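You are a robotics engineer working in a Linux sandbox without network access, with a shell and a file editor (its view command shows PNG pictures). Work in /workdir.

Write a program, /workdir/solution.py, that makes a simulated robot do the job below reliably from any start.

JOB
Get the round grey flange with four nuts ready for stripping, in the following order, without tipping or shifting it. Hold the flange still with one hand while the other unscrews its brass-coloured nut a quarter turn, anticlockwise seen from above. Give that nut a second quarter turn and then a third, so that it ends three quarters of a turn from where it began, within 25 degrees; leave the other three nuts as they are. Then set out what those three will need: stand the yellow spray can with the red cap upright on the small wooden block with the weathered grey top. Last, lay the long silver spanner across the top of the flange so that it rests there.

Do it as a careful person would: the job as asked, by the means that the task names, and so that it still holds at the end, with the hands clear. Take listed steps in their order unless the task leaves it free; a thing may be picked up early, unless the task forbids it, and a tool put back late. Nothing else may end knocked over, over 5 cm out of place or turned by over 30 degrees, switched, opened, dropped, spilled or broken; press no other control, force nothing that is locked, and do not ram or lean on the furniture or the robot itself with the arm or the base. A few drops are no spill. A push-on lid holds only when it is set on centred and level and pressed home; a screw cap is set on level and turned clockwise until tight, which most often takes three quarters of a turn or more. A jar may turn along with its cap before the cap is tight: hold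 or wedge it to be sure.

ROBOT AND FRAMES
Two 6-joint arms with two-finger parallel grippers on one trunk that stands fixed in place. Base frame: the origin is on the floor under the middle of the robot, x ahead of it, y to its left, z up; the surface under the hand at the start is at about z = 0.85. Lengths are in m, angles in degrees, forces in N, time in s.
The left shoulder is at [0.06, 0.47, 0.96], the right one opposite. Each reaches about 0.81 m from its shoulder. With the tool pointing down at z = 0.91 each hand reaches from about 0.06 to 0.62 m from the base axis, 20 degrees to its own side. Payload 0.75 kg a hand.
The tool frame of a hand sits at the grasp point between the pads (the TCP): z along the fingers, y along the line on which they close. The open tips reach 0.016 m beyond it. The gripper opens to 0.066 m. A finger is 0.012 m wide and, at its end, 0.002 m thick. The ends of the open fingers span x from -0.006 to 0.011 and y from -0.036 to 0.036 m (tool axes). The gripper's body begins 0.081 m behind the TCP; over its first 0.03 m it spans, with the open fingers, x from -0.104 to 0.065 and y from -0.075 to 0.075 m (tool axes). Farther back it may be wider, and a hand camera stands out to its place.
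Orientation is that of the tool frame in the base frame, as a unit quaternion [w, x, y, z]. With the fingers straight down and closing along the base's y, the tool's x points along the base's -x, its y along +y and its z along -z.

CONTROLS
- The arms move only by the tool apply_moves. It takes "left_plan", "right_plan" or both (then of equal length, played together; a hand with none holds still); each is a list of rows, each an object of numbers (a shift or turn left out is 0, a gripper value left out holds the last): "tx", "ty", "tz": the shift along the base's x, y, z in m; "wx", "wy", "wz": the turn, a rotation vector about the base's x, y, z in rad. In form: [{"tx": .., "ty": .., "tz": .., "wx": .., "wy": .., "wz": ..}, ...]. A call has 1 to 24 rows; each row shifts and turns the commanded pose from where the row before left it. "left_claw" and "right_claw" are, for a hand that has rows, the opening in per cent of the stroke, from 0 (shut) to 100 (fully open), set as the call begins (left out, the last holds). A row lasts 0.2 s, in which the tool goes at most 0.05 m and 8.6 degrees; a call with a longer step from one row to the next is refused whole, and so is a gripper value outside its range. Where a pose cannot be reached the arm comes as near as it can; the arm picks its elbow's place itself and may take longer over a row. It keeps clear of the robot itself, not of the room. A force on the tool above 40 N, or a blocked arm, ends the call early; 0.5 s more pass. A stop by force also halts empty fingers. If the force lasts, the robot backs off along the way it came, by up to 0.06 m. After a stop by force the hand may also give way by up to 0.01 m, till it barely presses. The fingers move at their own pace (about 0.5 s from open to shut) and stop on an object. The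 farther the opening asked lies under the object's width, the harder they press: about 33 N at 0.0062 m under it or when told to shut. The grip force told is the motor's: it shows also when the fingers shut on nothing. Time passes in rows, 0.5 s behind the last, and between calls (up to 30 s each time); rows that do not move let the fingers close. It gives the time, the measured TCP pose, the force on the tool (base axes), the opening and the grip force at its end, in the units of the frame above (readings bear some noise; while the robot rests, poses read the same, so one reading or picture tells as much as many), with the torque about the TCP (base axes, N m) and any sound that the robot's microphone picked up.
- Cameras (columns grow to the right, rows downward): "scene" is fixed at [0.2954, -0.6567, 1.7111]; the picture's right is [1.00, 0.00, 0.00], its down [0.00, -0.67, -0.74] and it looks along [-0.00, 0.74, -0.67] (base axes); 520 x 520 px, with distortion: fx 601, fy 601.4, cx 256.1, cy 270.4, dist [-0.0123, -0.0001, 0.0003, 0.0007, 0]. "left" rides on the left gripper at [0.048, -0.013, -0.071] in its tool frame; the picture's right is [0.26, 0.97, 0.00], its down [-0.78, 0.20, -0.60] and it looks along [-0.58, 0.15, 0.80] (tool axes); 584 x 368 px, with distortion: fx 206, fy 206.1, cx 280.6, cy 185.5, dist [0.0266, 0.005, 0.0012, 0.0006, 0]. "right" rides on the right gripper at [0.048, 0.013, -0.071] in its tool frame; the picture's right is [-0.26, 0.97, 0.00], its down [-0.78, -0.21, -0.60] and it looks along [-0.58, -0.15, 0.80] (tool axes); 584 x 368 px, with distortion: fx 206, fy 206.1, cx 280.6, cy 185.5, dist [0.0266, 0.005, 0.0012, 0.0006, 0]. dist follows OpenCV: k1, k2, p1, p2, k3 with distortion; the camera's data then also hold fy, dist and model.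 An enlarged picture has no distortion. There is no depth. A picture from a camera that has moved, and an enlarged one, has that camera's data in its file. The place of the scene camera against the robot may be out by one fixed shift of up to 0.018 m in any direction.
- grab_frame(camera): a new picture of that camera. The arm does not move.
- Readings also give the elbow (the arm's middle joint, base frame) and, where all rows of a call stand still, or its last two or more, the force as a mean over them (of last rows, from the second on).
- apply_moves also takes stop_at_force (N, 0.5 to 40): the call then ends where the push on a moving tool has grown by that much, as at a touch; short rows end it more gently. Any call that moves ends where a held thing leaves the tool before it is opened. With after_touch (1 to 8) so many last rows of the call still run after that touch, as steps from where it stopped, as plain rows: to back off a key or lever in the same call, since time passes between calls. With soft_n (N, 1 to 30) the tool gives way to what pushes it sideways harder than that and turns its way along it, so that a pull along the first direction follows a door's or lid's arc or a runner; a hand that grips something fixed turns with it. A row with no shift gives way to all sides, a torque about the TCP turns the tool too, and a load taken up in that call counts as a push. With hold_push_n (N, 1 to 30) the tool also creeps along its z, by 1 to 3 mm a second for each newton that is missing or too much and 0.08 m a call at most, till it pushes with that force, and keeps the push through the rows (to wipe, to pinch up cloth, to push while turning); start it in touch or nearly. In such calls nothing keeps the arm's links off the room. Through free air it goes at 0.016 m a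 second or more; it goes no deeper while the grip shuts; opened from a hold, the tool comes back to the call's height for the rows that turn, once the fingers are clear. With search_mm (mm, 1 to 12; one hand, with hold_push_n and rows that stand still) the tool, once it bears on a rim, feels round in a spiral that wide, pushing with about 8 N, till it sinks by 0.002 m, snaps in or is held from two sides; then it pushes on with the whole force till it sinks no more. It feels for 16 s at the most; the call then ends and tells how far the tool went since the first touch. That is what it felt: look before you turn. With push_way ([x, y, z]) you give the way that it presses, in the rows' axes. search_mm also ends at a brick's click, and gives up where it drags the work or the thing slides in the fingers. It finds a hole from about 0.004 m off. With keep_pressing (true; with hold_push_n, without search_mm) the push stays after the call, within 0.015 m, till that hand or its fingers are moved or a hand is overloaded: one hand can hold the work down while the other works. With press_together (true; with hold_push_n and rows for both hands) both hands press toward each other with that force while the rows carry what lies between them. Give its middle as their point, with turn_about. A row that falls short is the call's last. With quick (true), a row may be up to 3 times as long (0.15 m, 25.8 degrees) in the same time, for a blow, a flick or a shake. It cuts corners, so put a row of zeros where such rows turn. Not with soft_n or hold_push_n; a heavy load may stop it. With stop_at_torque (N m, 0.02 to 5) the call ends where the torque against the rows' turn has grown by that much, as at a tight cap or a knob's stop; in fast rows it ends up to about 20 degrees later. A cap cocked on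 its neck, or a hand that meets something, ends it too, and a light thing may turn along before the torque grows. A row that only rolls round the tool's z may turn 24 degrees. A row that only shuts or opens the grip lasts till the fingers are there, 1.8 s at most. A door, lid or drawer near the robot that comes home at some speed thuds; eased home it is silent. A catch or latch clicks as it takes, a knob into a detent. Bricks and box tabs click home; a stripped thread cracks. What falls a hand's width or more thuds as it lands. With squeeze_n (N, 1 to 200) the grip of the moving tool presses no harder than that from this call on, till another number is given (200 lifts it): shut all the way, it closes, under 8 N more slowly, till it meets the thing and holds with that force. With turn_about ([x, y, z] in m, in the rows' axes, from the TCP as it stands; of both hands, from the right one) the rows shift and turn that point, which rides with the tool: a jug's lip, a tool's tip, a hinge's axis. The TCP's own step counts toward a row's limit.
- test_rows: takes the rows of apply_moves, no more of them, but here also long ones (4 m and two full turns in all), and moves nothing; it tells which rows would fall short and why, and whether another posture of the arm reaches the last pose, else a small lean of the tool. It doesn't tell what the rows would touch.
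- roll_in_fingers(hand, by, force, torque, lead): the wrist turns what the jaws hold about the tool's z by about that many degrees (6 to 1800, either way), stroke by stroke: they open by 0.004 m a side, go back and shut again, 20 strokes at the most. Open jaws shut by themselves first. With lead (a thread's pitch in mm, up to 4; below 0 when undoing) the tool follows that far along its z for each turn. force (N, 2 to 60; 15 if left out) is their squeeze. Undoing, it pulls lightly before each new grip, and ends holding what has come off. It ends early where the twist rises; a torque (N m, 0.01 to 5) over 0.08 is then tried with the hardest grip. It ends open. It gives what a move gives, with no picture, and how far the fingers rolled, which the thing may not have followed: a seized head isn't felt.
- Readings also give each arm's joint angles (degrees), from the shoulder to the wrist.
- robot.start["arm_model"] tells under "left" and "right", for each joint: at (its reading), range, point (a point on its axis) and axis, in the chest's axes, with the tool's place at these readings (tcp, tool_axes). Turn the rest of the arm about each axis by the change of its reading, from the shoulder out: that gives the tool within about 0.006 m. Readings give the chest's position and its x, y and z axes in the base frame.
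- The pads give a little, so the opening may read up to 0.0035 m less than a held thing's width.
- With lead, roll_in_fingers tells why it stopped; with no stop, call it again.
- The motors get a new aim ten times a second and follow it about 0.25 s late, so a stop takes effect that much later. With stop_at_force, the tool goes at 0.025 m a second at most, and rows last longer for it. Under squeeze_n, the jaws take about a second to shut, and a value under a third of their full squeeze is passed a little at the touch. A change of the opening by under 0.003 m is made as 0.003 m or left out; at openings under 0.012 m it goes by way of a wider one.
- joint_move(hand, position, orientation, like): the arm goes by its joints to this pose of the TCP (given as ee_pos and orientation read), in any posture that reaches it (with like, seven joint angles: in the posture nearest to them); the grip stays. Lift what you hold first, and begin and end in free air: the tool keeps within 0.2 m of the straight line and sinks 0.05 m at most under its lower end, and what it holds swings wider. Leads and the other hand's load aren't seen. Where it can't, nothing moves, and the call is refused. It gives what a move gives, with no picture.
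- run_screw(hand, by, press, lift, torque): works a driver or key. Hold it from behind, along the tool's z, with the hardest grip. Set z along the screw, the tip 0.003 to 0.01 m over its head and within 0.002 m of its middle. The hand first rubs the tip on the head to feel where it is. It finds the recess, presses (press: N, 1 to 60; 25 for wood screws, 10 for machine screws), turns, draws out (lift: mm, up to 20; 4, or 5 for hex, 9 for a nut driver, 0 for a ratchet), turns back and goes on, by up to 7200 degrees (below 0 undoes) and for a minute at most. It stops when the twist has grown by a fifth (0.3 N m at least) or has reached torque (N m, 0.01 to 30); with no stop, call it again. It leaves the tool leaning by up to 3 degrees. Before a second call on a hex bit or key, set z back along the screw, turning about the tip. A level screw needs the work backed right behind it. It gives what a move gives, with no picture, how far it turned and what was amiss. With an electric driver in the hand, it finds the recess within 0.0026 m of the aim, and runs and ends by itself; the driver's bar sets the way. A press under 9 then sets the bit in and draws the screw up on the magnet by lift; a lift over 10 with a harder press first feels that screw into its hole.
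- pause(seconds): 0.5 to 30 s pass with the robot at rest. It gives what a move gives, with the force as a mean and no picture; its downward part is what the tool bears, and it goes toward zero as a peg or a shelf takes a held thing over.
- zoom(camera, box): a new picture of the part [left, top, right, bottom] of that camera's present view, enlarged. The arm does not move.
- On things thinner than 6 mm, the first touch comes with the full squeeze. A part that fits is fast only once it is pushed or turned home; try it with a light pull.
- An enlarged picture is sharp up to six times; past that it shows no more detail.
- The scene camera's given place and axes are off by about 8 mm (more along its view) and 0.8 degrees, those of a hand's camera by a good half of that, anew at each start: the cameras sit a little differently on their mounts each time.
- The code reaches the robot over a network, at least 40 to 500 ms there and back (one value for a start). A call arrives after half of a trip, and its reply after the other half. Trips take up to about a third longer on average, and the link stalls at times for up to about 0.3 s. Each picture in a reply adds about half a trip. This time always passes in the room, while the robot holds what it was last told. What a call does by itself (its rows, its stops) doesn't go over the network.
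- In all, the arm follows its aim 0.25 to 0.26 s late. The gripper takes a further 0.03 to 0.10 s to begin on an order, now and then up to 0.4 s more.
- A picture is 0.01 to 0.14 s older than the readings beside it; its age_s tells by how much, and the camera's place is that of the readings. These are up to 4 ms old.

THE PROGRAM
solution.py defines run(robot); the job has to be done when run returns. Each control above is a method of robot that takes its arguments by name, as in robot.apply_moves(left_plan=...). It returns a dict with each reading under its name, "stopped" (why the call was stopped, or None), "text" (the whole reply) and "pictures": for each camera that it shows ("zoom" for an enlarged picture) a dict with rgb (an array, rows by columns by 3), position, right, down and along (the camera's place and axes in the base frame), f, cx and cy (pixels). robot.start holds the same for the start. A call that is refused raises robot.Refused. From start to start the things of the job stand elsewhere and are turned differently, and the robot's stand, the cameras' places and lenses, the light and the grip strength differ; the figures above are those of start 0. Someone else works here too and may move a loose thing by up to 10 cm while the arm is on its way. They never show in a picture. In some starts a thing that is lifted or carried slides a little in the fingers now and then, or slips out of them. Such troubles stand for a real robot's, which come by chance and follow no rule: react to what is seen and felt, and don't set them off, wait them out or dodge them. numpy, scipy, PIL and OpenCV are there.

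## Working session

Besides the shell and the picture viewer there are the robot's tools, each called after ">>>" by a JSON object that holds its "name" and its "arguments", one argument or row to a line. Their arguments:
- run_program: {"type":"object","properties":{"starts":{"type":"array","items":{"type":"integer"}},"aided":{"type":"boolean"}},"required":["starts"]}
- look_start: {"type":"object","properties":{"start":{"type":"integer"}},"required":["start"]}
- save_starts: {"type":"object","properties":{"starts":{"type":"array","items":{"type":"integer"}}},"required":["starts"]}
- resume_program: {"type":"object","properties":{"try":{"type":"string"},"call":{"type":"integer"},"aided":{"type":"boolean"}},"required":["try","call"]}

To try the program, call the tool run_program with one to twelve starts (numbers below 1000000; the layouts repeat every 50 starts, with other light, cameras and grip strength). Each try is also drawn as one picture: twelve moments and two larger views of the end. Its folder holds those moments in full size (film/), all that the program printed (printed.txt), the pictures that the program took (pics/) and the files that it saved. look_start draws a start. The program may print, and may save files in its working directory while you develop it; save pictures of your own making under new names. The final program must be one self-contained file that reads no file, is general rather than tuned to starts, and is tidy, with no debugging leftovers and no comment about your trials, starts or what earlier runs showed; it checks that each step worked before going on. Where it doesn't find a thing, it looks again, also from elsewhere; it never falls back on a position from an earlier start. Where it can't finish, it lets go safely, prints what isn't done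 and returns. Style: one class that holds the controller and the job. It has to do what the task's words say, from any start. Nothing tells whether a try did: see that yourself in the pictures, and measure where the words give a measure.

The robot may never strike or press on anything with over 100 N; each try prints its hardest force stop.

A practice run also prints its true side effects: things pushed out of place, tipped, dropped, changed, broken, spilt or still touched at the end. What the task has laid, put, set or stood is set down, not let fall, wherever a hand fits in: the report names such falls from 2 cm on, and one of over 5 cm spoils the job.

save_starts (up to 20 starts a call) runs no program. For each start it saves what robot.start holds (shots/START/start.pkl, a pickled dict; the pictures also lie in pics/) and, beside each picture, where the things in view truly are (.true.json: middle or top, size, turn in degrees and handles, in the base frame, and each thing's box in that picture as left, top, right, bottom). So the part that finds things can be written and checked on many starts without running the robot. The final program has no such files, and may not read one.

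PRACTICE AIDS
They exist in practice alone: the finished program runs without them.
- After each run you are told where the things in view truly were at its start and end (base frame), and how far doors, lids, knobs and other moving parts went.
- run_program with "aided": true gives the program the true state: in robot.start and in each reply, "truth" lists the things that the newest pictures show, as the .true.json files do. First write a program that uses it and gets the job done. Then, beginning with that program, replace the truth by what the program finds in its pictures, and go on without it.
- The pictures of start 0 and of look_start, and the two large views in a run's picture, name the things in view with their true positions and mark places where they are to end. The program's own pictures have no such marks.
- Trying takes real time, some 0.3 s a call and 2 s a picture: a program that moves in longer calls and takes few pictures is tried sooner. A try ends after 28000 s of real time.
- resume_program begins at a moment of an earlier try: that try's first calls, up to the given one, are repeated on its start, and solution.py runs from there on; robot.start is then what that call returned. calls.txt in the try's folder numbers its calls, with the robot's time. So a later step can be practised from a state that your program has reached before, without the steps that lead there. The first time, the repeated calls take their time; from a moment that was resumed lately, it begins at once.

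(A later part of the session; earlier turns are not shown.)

```bash
cd /workdir && cat src/c_vision.py
```

```text
# -------------------------------------------------------------------- vision

# What the inside of an edge has against its outside, as weights on: lighter,
# darker, bluer, yellower, redder, greener. A clear edge scores 1 or more.
LIGHTER = np.array([9.0, 0, 0, 0, 0, 0])
DARKER = np.array([0, 5.0, 0, 0, 0, 0])
GREYER = np.array([0, 0, 11.0, 0, 0, 0])
YELLOWER = np.array([0, 0, 0, 5.0, 0, 0])
REDDER = np.array([0, 0, 0, 0, 5.0, 0])
GREENER = np.array([0, 0, 0, 0, 0, 5.0])


def project(view, points):
    """Pixels at which points show; those behind the camera land far outside."""
    d = np.asarray(points, float) - view["position"]
    depth = d @ view["along"]
    x, y = (np.clip(d @ view[a] / np.maximum(depth, 1e-4), -4, 4) for a in ("right", "down"))
    k1, k2, p1, p2, k3 = view.get("dist", np.zeros(5))
    r2 = x * x + y * y
    gain = 1 + r2 * (k1 + r2 * (k2 + r2 * k3))
    gain = np.maximum(gain, 0.7)
    u = x * gain + 2 * p1 * x * y + p2 * (r2 + 2 * x * x)
    v = y * gain + p1 * (r2 + 2 * y * y) + 2 * p2 * x * y
    pixels = np.stack([view["f"] * u + view["cx"], view.get("fy", view["f"]) * v + view["cy"]], -1)
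    return np.where(depth[..., None] > 1e-4, pixels, -1e4)


def sample(image, pixels):
    """Image values at an array of pixels; 0 outside the image."""
    count = pixels.size // 2
    table = np.resize(pixels.astype(np.float32), (count // 256 + 1, 256, 2))
    values = cv2.remap(image, table, None, cv2.INTER_LINEAR)
    return values.reshape(-1, *image.shape[2:])[:count].reshape(pixels.shape[:-1] + image.shape[2:])


def colour_maps(rgb):
    """Lightness, blueness and redness of each pixel."""
    r, g, b = cv2.split(cv2.GaussianBlur(rgb.astype(np.float32), (0, 0), 0.7))
    return cv2.merge([(r + g + b) / 765, (b - r) / (b + r + 20), (r - g) / (r + g + 20)])


def make_view(picture):
    """A picture with its colour maps, a mask that is 1 where nothing hides it, and the bench's colour."""
    view = dict(picture, maps=colour_maps(picture["rgb"]), clear=np.ones(picture["rgb"].shape[:2], np.float32))
    return dict(view, wood=wood_colour(view))


def masked(view, hulls, margin):
    """The view without what lies behind these convex hulls, or within a margin of them (degrees)."""
    clear = np.ones_like(view["clear"])
    for hull in hulls:
        ahead = hull[(hull - view["position"]) @ view["along"] > 0.004]
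        if len(ahead) > 2:
            pixels = project(dict(view, dist=np.zeros(5)), ahead)
            cv2.fillConvexPoly(clear, cv2.convexHull(pixels.astype(np.int32)), 0)
    size = 2 * int(np.radians(margin) * view["f"]) + 1
    return dict(view, clear=view["clear"] * cv2.erode(clear, np.ones((size, size))))


def ramp(value, low, high):
    return np.clip((value - low) / (high - low), 0, 1)


def wood_colour(view):
    """Lightness, blueness and redness of the bench top in this view."""
    x, y = np.meshgrid(np.arange(0.25, 0.75, 0.01), np.arange(-0.7, 0.7, 0.01))
    pixels = project(view, np.dstack([x, y, np.full_like(x, BENCH_Z)]))
    seen = sample(view["maps"], pixels)[sample(view["clear"], pixels) > 0.99]
    light, blue, red = seen.T
    wood = seen[(light > 0.35) & (blue < -0.06) & (blue > -0.4) & (red < 0.2)]
    return np.median(wood, axis=0) if len(wood) > 30 else np.array([0.8, -0.18, 0.07])


def surface_classes(maps, wood):
    """How well each pixel matches the surfaces that matter, from 0 to 1."""
    light, blue, red = maps[..., 0] / wood[0], maps[..., 1] - wood[1], maps[..., 2] - wood[2]
    plain = ramp(blue, 0.45, 0.35) * ramp(np.abs(red + 0.05), 0.16, 0.10)
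    return dict(
        wood=ramp(blue, 0.08, 0.03) * ramp(blue, -0.22, -0.14) * ramp(light, 0.35, 0.5) * ramp(red, 0.2, 0.12),
        flange=plain * ramp(blue, 0.11, 0.17) * ramp(light, 0.3, 0.42) * ramp(light, 0.98, 0.86),
        block=plain * ramp(blue, 0.01, 0.05) * ramp(blue, 0.20, 0.15) * ramp(light, 0.42, 0.55) * ramp(light, 1.04, 0.96),
        beam=plain * ramp(blue + light - 1, 0.04, 0.12) * ramp(light, 0.98, 1.04),
        spanner=plain * ramp(blue, 0.04, 0.13) * ramp(light, 0.35, 0.5),
        red=ramp(red, 0.15, 0.25) * ramp(maps[..., 1], -0.15, -0.25) * ramp(light, 0.1, 0.2),
        yellow=ramp(blue, -0.18, -0.32) * ramp(red, 0.14, 0.07) * ramp(light, 0.15, 0.3))


def surfaces_at(view, points):
    """The surface classes that show at points, 0 where they are hidden, and which of the points show."""
    pixels = project(view, points)
    clear = sample(view["clear"], pixels) > 0.99
    classes = surface_classes(sample(view["maps"], pixels), view["wood"])
    return {surface: match * clear for surface, match in classes.items()}, clear


def bareness(views, points):
    """For each point, how surely one of the views sees bare bench through it, from 0 to 1."""
    return np.max([surfaces_at(view, points)[0]["wood"] for view in views], axis=0)


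def templates(name, u, v):
    """(surface, region, weight) triples that describe a flat-topped thing from above."""
    def box(length, width):
        return (np.abs(u) < length / 2) & (np.abs(v) < width / 2)

    r = np.hypot(u, v)
    if name == "flange":
        return [("flange", (r > BORE_R + 0.003) & (r < FLANGE_R - 0.003), 1.0),
                ("flange", (r > FLANGE_R + 0.01) & (r < FLANGE_R + 0.04), -0.8),
                ("flange", r < BORE_R - 0.005, -0.15)]
    if name == "spanner":
        beside = (np.abs(u) < 0.09) & (np.abs(np.abs(v) - 0.022) < 0.006)
        beyond = (np.abs(np.abs(u) - 0.165) < 0.02) & (np.abs(v) < 0.008)
        return [("spanner", box(0.24, 0.010), 1.0), ("spanner", beside & (v > 0), -0.6),
                ("spanner", beside & (v < 0), -0.6), ("spanner", beyond, -0.5)]
    length, width, _ = BLOCK if name == "block" else BEAM
    return [(name, box(length - 0.006, width - 0.006), 1.0),
            (name, box(length + 0.05, width + 0.05) & ~box(length + 0.01, width + 0.01), -0.9)]


def peaks(points, scores, apart, count):
    """Indices of the best scores whose points lie this far apart."""
    found, scores = [], scores.copy()
    while len(found) < count and scores.max(initial=0) > 0.15:
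        found.append(scores.argmax())
        scores[np.linalg.norm(points - points[found[-1]], axis=1) < apart] = -1
    return found


def search_flat(view, name, near, reach):
    """The likeliest places of a flat-topped thing that stands level with a point, within reach: [(pose, score)]."""
    step = 0.003 if name == "spanner" else 0.004
    half = int(dict(flange=0.12, block=0.12, spanner=0.19, beam=0.25)[name] / step)
    span = int(reach / step) + half
    x, y = np.meshgrid(*[np.arange(-span, span + 1) * step] * 2)
    feet = near + np.dstack([x, y, np.zeros_like(x)])
    classes, clear = surfaces_at(view, feet + TOP[name] * UP)

    def mean_over(surface, region, least):
        kernel = (region / region.sum()).astype(np.float32)
        total, seen = (cv2.filter2D(a.astype(np.float32), -1, kernel, borderType=cv2.BORDER_CONSTANT)
                       for a in (classes[surface], clear))
        return total / np.maximum(seen, least)

    u, v = np.meshgrid(*[np.arange(-half, half + 1) * step] * 2)
    yaws = np.arange(0.0, 180.0, dict(flange=180, block=9, spanner=3, beam=4)[name])
    scores = np.array([sum(weight * mean_over(surface, region, 0.5 if weight > 0 else 0.3)
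                           for surface, region, weight in templates(name, c * u + s * v, c * v - s * u))
                       for c, s, _ in map(bearing, yaws)])
    inside = np.hypot(x, y) <= reach
    feet, best, yaw = feet[inside], scores.max(axis=0)[inside], yaws[scores.argmax(axis=0)][inside]
    count, flips = (10, (0, 180)) if name == "spanner" else (5, (0,))
    return [((feet[k], turn(UP, yaw[k] + flip)), best[k]) for k in peaks(feet, best, 0.04, count) for flip in flips]


# Spots on and beside the can: whether red or yellow, the weight, and the place toward the eye, aside and up.
CAN_SPOTS = np.array(
    [(red, 1, *(radius * bearing(angle)[:2]), height) for red, radius, heights in [
        (1, CAP_R, (0.197, 0.213, 0.229)), (1, CAN_R, (0.037, 0.050, 0.178)), (0, CAN_R, (0.012, 0.024, 0.063, 0.115, 0.165))]
     for height in heights for angle in (-55, 0, 55)]
    + [(height > 0.18, -1, 0, side * (CAN_R + 0.006), height) for side in (1, -1) for height in (0.08, 0.14, 0.20, 0.22)]
    + [(1, -1, -CAP_R, aside, CAN_H + 0.008) for aside in (-0.01, 0.01)])


def search_can(view, near, reach, rise, frames):
    """The likeliest places of the can, its middle this high over a point and turned by one of these frames."""
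    x, y, z = np.meshgrid(*[np.arange(-reach, reach, 0.004)] * 2, rise)
    middles = near + np.stack([x, y, z], -1)[np.hypot(x, y) <= reach]
    if reach > 0.1:
        classes = surfaces_at(view, middles[:, None] + np.outer([0, 0.03, 0.09], frames[0][2, 2] * UP))[0]
        middles = middles[(classes["yellow"] + classes["red"]).max(axis=1) > 0.3]
    red, weights, places = CAN_SPOTS[:, 0] > 0, CAN_SPOTS[:, 1], CAN_SPOTS[:, 2:] - CAN_H / 2 * UP
    scores = []
    for frame in frames:
        aside = np.cross(frame[:, 2], view["position"] - middles)
        aside /= np.linalg.norm(aside, axis=1, keepdims=True)
        axes = np.stack([np.cross(aside, frame[:, 2]), aside, np.broadcast_to(frame[:, 2], aside.shape)], axis=1)
        classes, clear = surfaces_at(view, middles[:, None] + places @ axes)
        scores.append(np.where(red, classes["red"], classes["yellow"]) @ weights / np.maximum(clear[:, weights > 0].sum(axis=1), 18))
    best, frame = np.max(scores, axis=0), np.array(frames)[np.argmax(scores, axis=0)]
    return [((middles[k] - CAN_H / 2 * frame[k][:, 2], frame[k]), best[k]) for k in peaks(middles, best, 0.012, 8)]


def line(a, b, count, kind):
    """Edge points (position, direction, kind) from a to b, with the inside on their left."""
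    a, b = np.asarray(a, float), np.asarray(b, float)
    along = (np.arange(count)[:, None] + 0.5) / count
    return np.c_[a + along * (b - a), np.tile(np.r_[(b - a) / np.linalg.norm(b - a), kind], (count, 1))]


def arc(radius, z, start, end, count, kind, centre=(0.0, 0.0)):
    a = np.radians(start + (end - start) * (np.arange(count) + 0.5) / count)
    way = np.sign(end - start)
    return np.c_[centre[0] + radius * np.cos(a), centre[1] + radius * np.sin(a), np.full(count, z),
                 -way * np.sin(a), way * np.cos(a), np.zeros(count), np.tile(kind, (count, 1))]


def polygon(corners, z, spacing, kind):
    pairs = zip(corners, corners[1:] + corners[:1])
    return np.vstack([line([*a, z], [*b, z], max(2, round(level_distance(a, b) / spacing)), kind) for a, b in pairs])


def facing(eye, radius):
    """Headings between which a round upright thing's wall faces the eye."""
    half = np.degrees(np.arccos(min(1.0, radius / max(np.hypot(eye[0], eye[1]), 1e-6))))
    return heading(eye) - half, heading(eye) + half


def flanks(eye, radius, low, high, count, kind):
    left, right = (radius * bearing(a) for a in facing(eye, radius))
    return np.vstack([line(right + low * UP, right + high * UP, count, kind),
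                      line(left + high * UP, left + low * UP, count, kind)])


def flange_outline(eye):
    start, end = facing(eye, FLANGE_R)
    count = int((end - start) / 5)
    parts = [arc(FLANGE_R, FLANGE_H, end, start + 360, 72 - count, GREYER),
             arc(BORE_R, FLANGE_H, 360, 0, 40, LIGHTER + GREYER)]
    if count > 8:
        parts += [arc(FLANGE_R, FLANGE_H, start + 10, end - 10, count, LIGHTER),
                  arc(FLANGE_R, 0.0, start + 10, end - 10, count // 2, (GREYER + DARKER) / 2),
                  flanks(eye, FLANGE_R, 0.003, FLANGE_H - 0.003, 3, GREYER)]
    return np.vstack(parts)


def nut_outline(eye):
    """The brass nut's top face, with a corner on the x axis, and the end of its stud."""
    corners = [tuple(NUT_FLATS / np.sqrt(3) * bearing(60 * k)[:2]) for k in range(6)]
    edges = polygon(corners, BRASS_TOP, 0.0012, YELLOWER + LIGHTER)
    start, end = facing(eye, STUD_R)
    return np.vstack([edges, arc(STUD_R, BRASS_TOP, start, end, 10, DARKER)])


def can_outline(eye):
    """The can's flanks, the edges of its label and of the two red bands on it, and its cap."""
    start, end = facing(eye, CAN_R)
    front = start + 15, end - 15
    parts = [flanks(eye, CAN_R, 0.061, 0.164, 14, YELLOWER), flanks(eye, CAP_R, 0.196, 0.225, 10, REDDER)]
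    parts += [arc(radius, z, *front, 10, kind) for radius, z, kind in [
        (CAN_R, 0.0064, YELLOWER), (CAN_R, 0.0311, REDDER), (CAN_R, 0.0559, GREENER),
        (CAN_R, 0.1726, REDDER), (CAN_R, 0.1848, GREENER), (CAP_R, 0.1906, REDDER)]]
    if eye[2] > CAN_H:
        parts.append(arc(0.0258, CAN_H, end + 35, start + 325, 14, REDDER))
    return np.vstack(parts)


def slab_outline(size, kind):
    x, y = size[0] / 2, size[1] / 2
    return polygon([(x, y), (-x, y), (-x, -y), (x, -y)], size[2], size[1] / 14, kind)


def spanner_outline(eye):
    """The spanner with its ring at -x and its open jaw at +x."""
    w, z, kind = SPANNER_W / 2, SPANNER_H, GREYER + LIGHTER / 2
    jaw = [(0.100, -w), (0.111, -0.0193), (0.128, -0.0175), (0.134, -0.0098), (0.116, -0.0098), (0.111, 0.0)]
    jaw += [(x, -y) for x, y in reversed(jaw[:-1])]
    return np.vstack([line([-0.10, -w, z], [0.098, -w, z], 36, kind), line([0.098, w, z], [-0.10, w, z], 36, kind),
                      arc(0.016, z, 35, 325, 18, kind, (-0.118, 0)), arc(0.010, z, 360, 0, 12, kind, (-0.118, 0))]
                     + [line([*a, z], [*b, z], 3, kind) for a, b in zip(jaw, jaw[1:])])


def fingers_outline(gap):
    """The ends of both fingers as the hand's own camera sees them, in the tool frame."""
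    corners = np.array([(0.0136, 0.0132, -0.025), (0.0085, 0.0027, 0), (0.0085, -0.0003, 0),
                        (-0.0009, -0.0003, 0), (-0.0099, 0.0022, -0.025)]) + [0, gap / 2, TIP_Z]
    edges = [(corners[0], corners[1]), (corners[2], corners[3]), (corners[3], corners[4])]
    edges += [(b * [1, -1, 1], a * [1, -1, 1]) for a, b in edges]
    return np.vstack([line(a, b, 12, DARKER) for a, b in edges])


OUTLINES = dict(flange=flange_outline, can=can_outline, spanner=spanner_outline,
                block=lambda eye: slab_outline(BLOCK, 1.3 * GREYER),
                beam=lambda eye: slab_outline(BEAM, (LIGHTER + GREYER) * 0.7))


LEAST_MATCH = dict(flange=0.5, can=0.55, spanner=0.66, block=0.5, beam=0.4)
KNOWN_SCORE = 0.45  # what the last known pose counts for beside those that a search comes up with


def nudged(pose, change):
    """A pose shifted by change[:3] and turned about its own origin by the rotation vector change[3:]."""
    return pose[0] + change[:3], Rotation.from_rotvec(change[3:]).as_matrix() @ pose[1]


def find_edges(view, pixels, normals, kinds, window):
    """For each point, the offset along its normal to the likeliest edge, and that edge's strength."""
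    blur = max(1.0, window / 4)
    steps = np.arange(-int(2.5 * window + 3 * blur), int(2.5 * window + 3 * blur) + 1)
    spots = pixels[:, None] + steps[None, :, None] * normals[:, None]
    sideways = blur * normals[:, None, ::-1] * [1, -1]
    profile = sum(sample(view["maps"], spots + k * sideways) for k in (-1, 0, 1)) / 3
    fall = -gaussian_filter1d(profile, blur, axis=1, order=1, mode="nearest") * 2.5 * np.hypot(blur, 1.2)
    response = (np.maximum(np.stack([fall, -fall], -1), 0).reshape(*fall.shape[:2], 6) * kinds[:, None]).sum(-1)
    response *= gaussian_filter1d(sample(view["clear"], spots), blur, axis=1) > 0.98
    before, middle, after = response[:, :-2], response[:, 1:-1], response[:, 2:]
    peak = (middle > before) & (middle >= after) & (before > 0) & (after > 0)
    score = peak * np.tanh(middle) * np.exp(-0.5 * (steps[1:-1] / window) ** 2)
    row, best = np.arange(len(pixels)), score.argmax(axis=1)
    a, b, c = before[row, best], middle[row, best], after[row, best]
    offset = steps[1:-1][best] + 0.5 * (c - a) / np.maximum(2 * b - a - c, 1e-6)
    found = score[row, best] > 0.01
    return np.where(found, offset, 0.0), found * ramp(b, 0.15, 0.7)


def fit(view, outline, guess, spread, window):
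    """Draw an outline onto the picture's edges.

    spread holds how far the guess may be off (x, y, z in m, then turns about them in
    degrees) and window how far its edges may be from the true ones (m). Returns the
    pose, the share of the visible outline that lies on edges, and the share visible.
    """
    prior = np.r_[spread[:3], np.radians(spread[3:])] ** -2.0
    pose = guess
    middle = place(guess, outline(local(guess, view["position"]))[:, :3]).mean(axis=0)
    scale = view["f"] / np.linalg.norm(middle - view["position"])
    finest = max(1.2, 0.0006 * scale)
    for width in np.r_[np.geomspace(max(window * scale, finest), finest, 9), finest, finest]:
        edges = outline(local(pose, view["position"]))
        pixels = project(view, place(pose, edges[:, :3]))
        along = project(view, place(pose, edges[:, :3] + 1e-4 * edges[:, 3:6])) - pixels
        normals = along[:, ::-1] * [-1, 1] / (np.linalg.norm(along, axis=1, keepdims=True) + 1e-12)
        visible = sample(view["clear"], pixels) > 0.99
        offset, strength = find_edges(view, pixels, normals, edges[:, 6:], width)
        slopes = np.stack([((project(view, place(nudged(pose, 1e-5 * axis), edges[:, :3])) - pixels)
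                            * normals).sum(axis=1) / 1e-5 for axis in np.eye(6)], axis=1) * visible[:, None]
        strayed = np.r_[pose[0] - guess[0], rotvec(pose[1] @ guess[1].T)]
        change = np.zeros(6)
        for _ in range(4):
            weight = strength / (1 + ((offset - slopes @ change) / (0.6 * width)) ** 2) ** 2 / width ** 2
            change = np.linalg.solve(slopes.T @ (weight[:, None] * slopes) + np.diag(prior),
                                     slopes.T @ (weight * offset) - prior * strayed)
        pose = nudged(pose, change)
    on_edge = strength * (np.abs(offset - slopes @ change) < 1.3 * finest) * visible
    return pose, float(on_edge.sum() / max(visible.sum(), 1)), float(visible.mean())


def face_brass(view, flange):
    """The flange's pose turned so that its x axis points at the brass nut, and how clear that is.

    Anticlockwise from the brass nut come the bright, the black and the rusty one.
    """
    yaws = np.arange(0, 360, 2)
    ring = [0.0075 * bearing(a) + z * UP for a in range(0, 360, 30) for z in (FLANGE_H + 0.008, FLANGE_H + 0.013)]
    pixels = project(view, place(flange, [BOLT_R * bearing(yaw) + np.array(ring) for yaw in yaws]))
    maps, clear = sample(view["maps"], pixels), sample(view["clear"], pixels) > 0.99
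    face = project(view, place(flange, [[r * bearing(yaw) + FLANGE_H * UP for yaw in yaws] for r in (0.036, 0.070)]))
    grey = np.median(sample(view["maps"], face)[sample(view["clear"], face) >= sample(view["clear"], face).max()], axis=0)
    light, blue, red = maps[..., 0] / grey[0], maps[..., 1] - grey[1], maps[..., 2] - grey[2]
    looks = [2 * ramp(blue, -0.15, -0.45) * ramp(red / np.minimum(blue, -0.01), -0.42, -0.3),
             ramp(light, 1.05, 1.5) * ramp(blue, -0.2, -0.12),
             ramp(light, 0.85, 0.5) * ramp(blue, -0.2, -0.12),
             1.5 * ramp(red, 0.08, 0.22) * ramp(red / np.minimum(blue, -0.01), -0.35, -0.47)]
    score = sum(np.roll((look * clear).mean(axis=1), -45 * k) for k, look in enumerate(looks))
    score = gaussian_filter1d(score, 1.5, mode="wrap")
    best = score.argmax()
    rival = score[np.abs(wrap(yaws - yaws[best])) > 30].max()
    return (flange[0], flange[1] @ turn(UP, yaws[best])), float(score[best] - rival)


def fit_nut(view, flange):
    """The brass nut's pose, with a corner on its x axis, and how well that fits."""
    fits = []
    for offset in [np.zeros(3)] + [0.004 * bearing(a) for a in range(30, 360, 60)]:
        guesses = [compose(flange, ([BOLT_R, 0, 0] + offset, turn(UP, yaw))) for yaw in range(0, 60, 15)]
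        fits += [fit(view, nut_outline, guess, [0.002, 0.002, 0.0005, 0.01, 0.01, 10], 0.002) for guess in guesses]
        pose, support, visible = max(fits, key=lambda result: result[1])
        if support > 0.8:
            break
    return pose, support * min(1.0, visible / 0.5)


def through_nut(flange, fitted):
    """The flange's pose turned to point exactly at the fitted nut, if that fit is good."""
    nut, support = fitted
    return (flange[0], flange[1] @ turn(UP, heading(local(flange, nut[0])))) if support > 0.4 else flange


def search(view, name, near, reach, slant):
    """The likeliest poses of a thing whose foot is level with a point and within reach of it: [(pose, score)]."""
    if name != "can":
        return search_flat(view, name, near, reach)
    rises = CAN_H / 2 + 0.004 * np.arange(-int(2 * slant - 1), int(2 * slant))
    return search_can(view, near, reach, rises, [np.eye(3)])


def best_fit(view, name, candidates, slant):
    """The best of the scored poses, drawn onto the edges, or None. The view's level may be off by slant degrees."""
    spread = [0.02, 0.02, 0.004 * slant, slant, slant, 0.01 if name in ("flange", "can") else 8]
    best, most, by_edges = None, LEAST_MATCH[name], 0.85 if name == "spanner" else 0.5
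    for pose, score in candidates:
        fitted, support, visible = fit(view, OUTLINES[name], pose, spread, 0.005 if name == "can" else 0.008)
        match = by_edges * support * min(1.0, visible / 0.4) + (1 - by_edges) * score
        if match > most:
            best, most = fitted, match
    return best


def locate(view, name, known, reach, slant):
    """The pose of a thing that is within reach of a known pose, or None."""
    return best_fit(view, name, search(view, name, known[0], reach, slant) + [(known, KNOWN_SCORE)], slant)


RESTS_ON = dict(can="block", spanner="flange")
LEANING = 6  # the slant allowed for a spanner that may lie with one end on something
CAN_POINTS = np.array([CAN_R * bearing(a) + z * UP for a in range(0, 360, 30) for z in (0, 0.06, 0.12, CAN_H)])
FLANGE_POINTS = np.array([(FLANGE_R + 0.002) * bearing(a) + z * UP for a in range(0, 360, 15) for z in (0, FLANGE_H)])
CORES = dict(can=0.5 * CAN_POINTS[::4] + 0.01 * UP, spanner=np.outer(np.linspace(-0.11, 0.11, 9), [1, 0, 0]))


def seek(view, layout, name, near, reach, slant):
    """Locate a thing on the bench or on top of what it belongs on, leaving out what hides it or looks like it."""
    if name != "can" and "can" in layout:
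        view = masked(view, [place(layout["can"], CAN_POINTS)], 0)
    base = RESTS_ON.get(name)
    searched = masked(view, [place(layout[base], FLANGE_POINTS)], 0) if base == "flange" and base in layout else view
    candidates = search(searched, name, on_bench(*near[:2])[0], reach, slant)
    if base in layout and level_distance(layout[base][0], near) < reach + 0.07:
        candidates = [(pose, score) for pose, score in candidates
                      if thing_distance(base, layout[base], place(pose, CORES[name])).min() > 0]
        candidates += search(searched, name, layout[base][0] + TOP[base] * UP, 0.07, slant)
    if name in layout:
        candidates.append((layout[name], KNOWN_SCORE))
    seen = best_fit(view, name, candidates, slant)
    return best_fit(view, name, candidates, LEANING) if seen is None and name == "spanner" else seen


def at_rest(name, seen):
    """A seen pose set level on the bench, or the can on the block. A raised spanner keeps its height and slope."""
    height = seen[0][2] - BENCH_Z
    if name == "spanner" and height > 0.011:
        return seen[0], turn(UP, yaw_of(seen)) @ turn([0, -1, 0], slope_of(seen))
    return shifted(on_bench(*seen[0][:2], yaw_of(seen)), (name == "can" and height > BLOCK[2] / 2) * BLOCK[2] * UP)
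```

```bash
cd /workdir && cat src/d_body.py src/e_plan.py
```

```text
# ------------------------------------------------- the robot's body in the room

def finger_corners(side, gap):
    """Corners of one finger's hull in the tool frame: four at the tip, the middle and the root."""
    y = gap / 2 + np.array([0, 0.003, 0.003, 0, 0.003, 0.022, 0.021, 0.003, 0.004, 0.022, 0.022, 0.004])
    x = [0.0085, 0.0085, -0.0015, -0.0015, 0.030, 0.030, -0.029, -0.029, 0.02, 0.02, -0.02, -0.02]
    z = [TIP_Z] * 4 + [-0.045, -0.045, -0.052, -0.052] + [-0.076] * 4
    return np.c_[x, side * y, z]


def finger_tips(gap):
    return np.vstack([finger_corners(side, gap)[:4] for side in (1, -1)])


def finger_points(gap):
    hulls = [finger_corners(side, gap) for side in (1, -1)]
    return np.vstack([c[:4] + t * (c[4:8] - c[:4]) for c in hulls for t in np.linspace(0, 1, 6)] + [c[8:] for c in hulls])


# Rail, wrist, hand camera and the two parts of the camera block: low and high corners in the tool frame.
BODY_BOXES = np.array([[(-0.020, -0.075, -0.098), (0.020, 0.075, -0.075)],
                       [(-0.031, -0.031, -0.230), (0.029, 0.031, -0.078)],
                       [(0.020, -0.027, -0.097), (0.067, 0.027, -0.072)],
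                       [(-0.090, -0.022, -0.142), (-0.030, 0.022, -0.107)],
                       [(-0.118, -0.022, -0.133), (-0.088, 0.022, -0.096)]])


def box_surface(low, high, spacing=0.02):
    axes = [np.linspace(a, b, int((b - a) / spacing) + 2) for a, b in zip(low, high)]
    grid = np.stack(np.meshgrid(*axes), -1).reshape(-1, 3)
    return grid[(np.isclose(grid, low) | np.isclose(grid, high)).any(axis=1)]


BODY_POINTS = np.vstack([box_surface(*box) for box in BODY_BOXES])


def box_distance(points, low, high):
    beyond = np.maximum(low - points, points - high)
    return np.linalg.norm(np.maximum(beyond, 0), axis=-1) + np.minimum(beyond.max(axis=-1), 0)


def post_distance(points, radius, height):
    radial, above = np.hypot(points[..., 0], points[..., 1]) - radius, points[..., 2] - height
    return np.hypot(np.maximum(radial, 0), np.maximum(above, 0)) + np.minimum(np.maximum(radial, above), 0)


def hand_distance(points, gap):
    """Distance to a hand from points given in its tool frame."""
    taper = ramp(points[:, 2:], TIP_Z, -0.045)
    high = [0.0085, gap / 2 + 0.003, TIP_Z] + taper * [0.022, 0.019, 0]
    low = [-0.0015, -gap / 2 - 0.003, -0.076] - taper * [0.028, 0.019, 0]
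    return np.min([0.92 * box_distance(points, low, high)] + [box_distance(points, *box) for box in BODY_BOXES], axis=0)


def thing_distance(name, pose, points):
    """Distance from points in the room to one thing, to the flange's nuts or to the other hand."""
    p = local(pose, points)
    if name == "hand":
        return hand_distance(p, FULL_GAP)
    if name == "nuts":
        return np.min([post_distance(p - BOLT_R * bearing(a), 0.012, STUD_TOP) for a in (0, 90, 180, 270)], axis=0)
    if name in ("flange", "can"):
        return post_distance(p, FLANGE_R if name == "flange" else CAN_R, TOP[name])
    sizes = dict(block=[BLOCK], beam=[BEAM, (BEAM[0] - 0.04, 0.015, NAIL_TOP)], spanner=[(SPANNER_L, 0.04, SPANNER_H)])
    return np.min([box_distance(p, (-x / 2, -y / 2, -1), (x / 2, y / 2, z)) for x, y, z in sizes[name]], axis=0)


def room_clearance(layout, points, but=()):
    """The least distance from points to the things of a layout."""
    return min([thing_distance(name, pose, points).min() for name, pose in layout.items() if name not in but] + [1.0])


def reach_slack(hand, pose):
    """How much farther out the wrist could go at this height."""
    wrist = pose[0] - WRIST_TO_TCP * pose[1][:, 2] - SHOULDER[hand]
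    lowest_elbow = UPPER_ARM * np.cos(MAX_DROOP)
    if wrist[2] > (UPPER_ARM + FOREARM) * np.cos(MAX_DROOP):
        farthest = np.sqrt(max((UPPER_ARM + FOREARM) ** 2 - wrist[2] ** 2, 0))
    else:
        farthest = UPPER_ARM * np.sin(MAX_DROOP) + np.sqrt(max(FOREARM ** 2 - (wrist[2] - lowest_elbow) ** 2, 0))
    return farthest - np.hypot(wrist[0], wrist[1])


def elbow_and_wrist(hand, pose):
    wrist = pose[0] - WRIST_TO_TCP * pose[1][:, 2] - SHOULDER[hand]
    span = np.linalg.norm(wrist)
    bend = np.arccos(np.clip((UPPER_ARM ** 2 + span ** 2 - FOREARM ** 2) / (2 * UPPER_ARM * span), -1, 1))
    droop = np.arccos(wrist[2] / span) - bend
    elbow = UPPER_ARM * (np.sin(droop) * bearing(heading(wrist)) + np.cos(droop) * UP)
    return SHOULDER[hand] + elbow, SHOULDER[hand] + wrist


def wrist_angles(hand, pose):
    """The wrist's bend, and the turn that is left to its roll joint beside the forearm's twist."""
    elbow, wrist = elbow_and_wrist(hand, pose)
    along, aside = (wrist - elbow) / np.linalg.norm(wrist - elbow), bearing(azimuth(hand, wrist) + 90)
    m = np.array([np.cross(aside, along), aside, along]) @ pose[1]
    roll = heading([m[0, 0] + m[1, 1], m[1, 0] - m[0, 1]]) - heading(m[:, 2])
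    return np.degrees(np.arccos(np.clip(m[2, 2], -1, 1))), roll


def within_reach(hand, pose, slack=0.02):
    """The pose, drawn toward the shoulder as far as the arm's length and the wrist's bend demand."""
    inward = -bearing(azimuth(hand, pose[0]))
    pose = shifted(pose, max(slack - reach_slack(hand, pose), 0) * inward)
    while level_distance(pose[0], SHOULDER[hand]) > 0.25 and wrist_angles(hand, pose)[0] > MAX_WRIST_BEND:
        pose = shifted(pose, 0.01 * inward)
    return pose


def arm_hulls(hand, pose, gap):
    """Corners of the convex parts of a hand and its forearm: the fingers first."""
    parts = [finger_corners(side, gap) for side in (1, -1)] + [list(product(*box.T)) for box in BODY_BOXES]
    cube = np.array(list(product((-0.03, 0.03), repeat=3)))
    return [place(pose, part) for part in parts] + [np.vstack([joint + cube for joint in elbow_and_wrist(hand, pose)])]


def arm_coordinates(hand, pose):
    """A pose as heading, distance and height from the shoulder, swing from upright, and roll."""
    toward = azimuth(hand, pose[0])
    axes = turn(UP, -toward) @ pose[1]
    swing = swing_between(-UP, axes[:, 2])
    roll = heading(-Rotation.from_rotvec(-swing).apply(axes[:, 0]))
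    return np.array([toward, level_distance(pose[0], SHOULDER[hand]), pose[0][2], swing[0], swing[1], roll])


def arm_pose(hand, coordinates):
    toward, distance, height, *swing, roll = coordinates
    position = SHOULDER[hand] * [1, 1, 0] + distance * bearing(toward) + height * UP
    return position, turn(UP, toward) @ Rotation.from_rotvec([*swing, 0]).as_matrix() @ tool_axes(roll, 90)


def arm_clearance(layout, hand, pose, but=()):
    """The least distance from the forearm and elbow to the things of a layout."""
    elbow, wrist = elbow_and_wrist(hand, pose)
    forearm = np.linspace(elbow, wrist, 12)
    return min(room_clearance(layout, forearm, but) - 0.035, room_clearance(layout, elbow[None], but) - 0.055)


def hand_clearance(layout, hand, pose, gap, but=()):
    """The least distance from a hand and its arm to the things of a layout."""
    points = place(pose, np.vstack([finger_points(gap), BODY_POINTS]))
    return min(room_clearance(layout, points, but), arm_clearance(layout, hand, pose, but))


def lack(clearance, wanted):
    """A cost that is 0 from the wanted clearance on and 1 where none is left."""
    return np.maximum(1 - np.asarray(clearance) / wanted, 0) ** 2


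def route(layout, hand, start, goal, gap, load=None, lowest=0.0):
    """Poses from start to goal: up, round the shoulder and down, as low as the things allow.

    load holds points of what the hand carries, in its tool frame.
    """
    def clearance(pose):
        carried = 1.0 if load is None else room_clearance(layout, place(pose, load)) + 0.012
        return min(hand_clearance(layout, hand, pose, gap), carried)

    a, b = arm_coordinates(hand, start), arm_coordinates(hand, goal)
    wanted = min(0.035, clearance(start) - 0.002, clearance(goal) - 0.002)
    choices = []
    for cruise in np.arange(max(min(a[2], b[2], 1.2), lowest), 1.29, 0.03):
        over = [np.r_[end[:2], max(end[2], cruise), end[3:]] for end in (a, b)]
        across = [within_reach(hand, arm_pose(hand, c)) for c in np.linspace(*over, 11)]
        choices.append((min(map(clearance, across)), across))
        if choices[-1][0] >= wanted:
            break
    return max(choices, key=lambda choice: choice[0])[1] + [goal]


# ------------------------------------------------------------------ planning

NUT_GAP, NUT_HOVER, STROKE_ROOM = 0.034, 0.030, 66.0
PRESS_DEPTH = 0.03  # how far below a surface the soft arm aims when it presses on it
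SPANNER_GAP, CAP_GRIP_Z = 0.040, 0.216
SPANNER_POINTS = np.array([(x, y * (1 if abs(x) > 0.09 else 0.4), 0)
                           for x in np.linspace(-0.5, 0.5, 13) * SPANNER_L for y in (-0.019, 0.019)])
LOAD_POINTS = dict(can=CAN_POINTS, spanner=SPANNER_POINTS)
WIDE_GAP = 0.062

# The right hand's pose in the flange's frame and its opening, the left hand's lean and the yaw from
# which it has room to turn, and the optimiser's figures from which these follow.
Hold = namedtuple("Hold", "cost pose gap lean yaw choice")


def nut_pose(flange, yaw, lean):
    """The left hand round the brass nut, leaning by a level rotation vector (degrees)."""
    axes = Rotation.from_rotvec([*lean, 0], degrees=True).as_matrix() @ tool_axes(yaw, 90)
    return place(flange, [BOLT_R, 0, FLANGE_H + 0.0125]) - axes[:, 2] * (TIP_Z - 0.0035), axes


def press_pose(spot, yaw, pitch, roll=0.0, gap=0.0):
    """A hand with the lowest corner of its fingertips on a spot."""
    axes = tool_axes(yaw, pitch, roll)
    tips = finger_tips(gap) @ axes.T
    weights = np.exp((tips[:, 2].min() - tips[:, 2]) / 0.001)
    return spot - weights @ tips / weights.sum(), axes


def cap_pose(foot, pitch):
    """The right hand round the cap of a can whose foot is here."""
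    return foot + CAP_GRIP_Z * UP, tool_axes(azimuth("right", foot), pitch)


def plan_hold(layout, failed, like=None):
    """How both hands fit onto the flange, clear of each other and of the other things.

    The plan keeps away from those that have failed, and near an earlier one if that is given.
    """
    flange, ajar = layout["flange"], finger_points(NUT_GAP)
    toward = {hand: azimuth(hand, flange[0]) for hand in HANDS}

    def pressing(gap, angle, radius, slant, pitch, roll):
        spot = flange[0] - radius * bearing(toward["right"] + angle) + FLANGE_H * UP
        return press_pose(spot, toward["right"] + slant, pitch, roll, gap)

    def cost(choice, gap):
        angle, radius, slant, pitch, roll, yaw, *lean = choice
        right = pressing(gap, *choice[:5])
        left = [nut_pose(flange, toward["left"] + yaw + turned, lean) for turned in np.linspace(0, STROKE_ROOM, 4)]
        raised = [backed(left[0], NUT_HOVER), backed(left[3], NUT_HOVER), backed(left[1], 0.07)]
        fingers, body = place(right, finger_points(gap)), place(right, BODY_POINTS)
        points = np.vstack([fingers, body])
        apart = hand_distance(np.vstack([local(pose, points) for pose in left + raised]), NUT_GAP).min()
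        left_points = np.vstack([place(pose, ajar) for pose in left] + [place(pose, BODY_POINTS) for pose in left[::3]])
        slack = dict(right=reach_slack("right", right), left=reach_slack("left", raised[0]))
        sunk = [shifted(right, -share * PRESS_DEPTH * UP) for share in (0.5, 1)]
        bends, rolls = np.abs([wrist_angles("right", pose) for pose in sunk]).T
        novelty = [np.linalg.norm(place(compose(flange, hold.pose), BODY_POINTS) - body, axis=1).mean() for hold in failed]
        return (1.5 * lack(apart, 0.03) + 8 * lack(apart, 0.015)
                + 2 * lack(slack["right"], 0.008) + 0.1 * lack(slack["right"], 0.03)
                + 0.1 * lack(reach_slack("right", sunk[1]), 0.008)
                + 0.8 * lack(bends.min(), 12) + 3 * lack(MAX_WRIST_ROLL - rolls.max(), 30) + lack(novelty, 0.06).sum()
                + 2 * lack(slack["left"], 0.015) + 0.5 * lack(slack["left"], 0.04)
                + 3 * lack(min(body[:, 2].min() - BENCH_Z, thing_distance("flange", flange, body).min()), 0.018)
                + 2 * lack(thing_distance("nuts", flange, points).min(), 0.010)
                + 8 * lack(thing_distance("flange", flange, fingers).min() + 0.01, 0.01)
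                + 2 * lack(FLANGE_R - radius, 0.015)
                + 3 * lack(hand_clearance(layout, "right", right, gap, but=["flange"]), 0.025)
                + 3 * lack(room_clearance(layout, left_points, but=["flange"]), 0.015)
                + 0.08 * (roll / 90) ** 2 + 0.08 * (slant / 45) ** 2 + 0.05 * ((45 - pitch) / 25) ** 2
                + 0.2 * (np.hypot(*lean) / 22) ** 2 + 0.3 * (np.hypot(*lean) / 22) ** 6)

    if like:
        leeway = [6, 0.008, 3, 3, 5, 0.1, 0.1, 0.1]
        ranges = [(like.gap, np.c_[like.choice - leeway, like.choice + leeway])]
    else:
        ranges = 2 * [(gap, [(-130, 130), (0.040, 0.071), (-50, 50), (14, 65), rolls, (-150, 150 - STROKE_ROOM), (-26, 26), (-26, 26)])
                      for gap, rolls in [(0.0, (-100, 100)), (WIDE_GAP, (15, 110)), (WIDE_GAP, (-110, -15))]]
    plans = []
    for seed, (gap, bounds) in enumerate(ranges):
        best = differential_evolution(cost, bounds, args=(gap,), popsize=9, maxiter=25 if like else 60, tol=0, seed=seed,
                                      mutation=(0.4, 0.9), recombination=0.8, strategy="randtobest1bin", polish=False)
        pose = relative(flange, pressing(gap, *best.x[:5]))
        plans.append(Hold(best.fun, pose, gap, best.x[6:], toward["left"] + best.x[5], best.x))
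        if best.fun < 0.6:
            break
    return min(plans, key=lambda plan: plan.cost)


def plan_aside(layout, hold, views):
    """The nearest bare spot of the bench where the can is out of the pressing arm's way, or None."""
    can, others, pressing = layout["can"][0], without(layout, "can"), compose(layout["flange"], hold.pose)
    for distance, way in product(np.arange(0.06, 0.26, 0.02), range(0, 360, 15)):
        spot = can + distance * bearing(way)
        path = np.vstack([foot + CAN_POINTS for foot in np.linspace(can, spot, 5)[1:]])
        footing = [spot + r * bearing(a) for r in (0.02, 0.05) for a in range(0, 360, 30)]
        if (0.30 < level_distance(spot, SHOULDER["right"]) < 0.55 and room_clearance(others, path) > 0.02
                and hand_clearance(dict(can=on_bench(*spot[:2])), "right", pressing, hold.gap) > 0.055
                and bareness(views, footing).min() > 0.5):
            return spot
    return None


def awkwardness(layout, pose, but):
    """A cost for a pose of the left hand round the spanner that lies near the arm's limits or near things."""
    above, wrist, roll = backed(pose, 0.04), elbow_and_wrist("left", pose)[1], wrist_angles("left", pose)[1]
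    points = place(pose, np.vstack([finger_points(SPANNER_GAP), BODY_POINTS]))
    return (3 * lack(0.03 - level_distance(within_reach("left", above, 0.04)[0], above[0]), 0.03)
            + 3 * lack(MAX_WRIST_ROLL - abs(roll), 40) + 0.2 * (roll / 120) ** 2
            + 3 * lack(level_distance(wrist, SHOULDER["left"]) - 0.08, 0.08)
            + 3 * lack(hand_clearance(layout, "left", pose, SPANNER_GAP, but), 0.03)
            + 3 * lack(thing_distance("nuts", layout["flange"], points).min(), 0.012))


def plan_places(layout, views, failed):
    """For each way between the nuts, the cost and the pose in the flange's frame that keep the spanner's ends freest.

    failed holds the ways in which it has not come to lie level.
    """
    ends = np.array([[(side * x, y, 0) for x in (0.10, 0.115, 0.13, 0.145) for y in np.linspace(-0.026, 0.026, 5)]
                     for side in (1, -1)])

    def option(way, skew, shift):
        across = shift * bearing(way + skew) + FLANGE_H * UP, turn(UP, way + skew)
        laid = compose(layout["flange"], across)
        return (4 * lack(room_clearance(layout, place(laid, SPANNER_POINTS), ["flange", "spanner"]), 0.025)
                + 4 * (1 - bareness(views, place(laid, ends)).mean(axis=1)).sum()
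                + 0.3 * (skew / 12) ** 2 + 0.4 * (shift / 0.024) ** 2
                + 3 * sum(abs(wrap(way - other, 180)) < 45 for other in failed)), across

    return [min((option(way, skew, shift) for skew in range(-12, 13, 6) for shift in 0.008 * np.arange(-3, 4)),
                key=lambda choice: choice[0]) for way in (45, 135, 225, 315)]


def plan_spanner(layout, views, failed):
    """The left hand's pose in the spanner's frame, and the spanner's in the flange's, that suit picking and laying."""
    raised = bool(layout["spanner"][0][2] > BENCH_Z)
    places, plans = plan_places(layout, views, failed), []
    for along, yaw, pitch in product((0, -0.022, 0.022), (0, 180), (88, 80, 72, 64, 56)):
        grip = press_pose(np.array([along, 0, -0.006 * raised]), yaw, pitch)
        picking = (awkwardness(layout, compose(layout["spanner"], grip), ["spanner"] + ["flange"] * raised)
                   + 0.5 * ((88 - pitch) / 30) ** 2 + 25 * abs(along))
        for cost, across in places:
            laying = awkwardness(layout, compose(compose(layout["flange"], across), grip), ["flange", "spanner"])
            plans.append((picking + cost + laying, grip, across))
    return min(plans, key=lambda plan: plan[0])[1:]
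```

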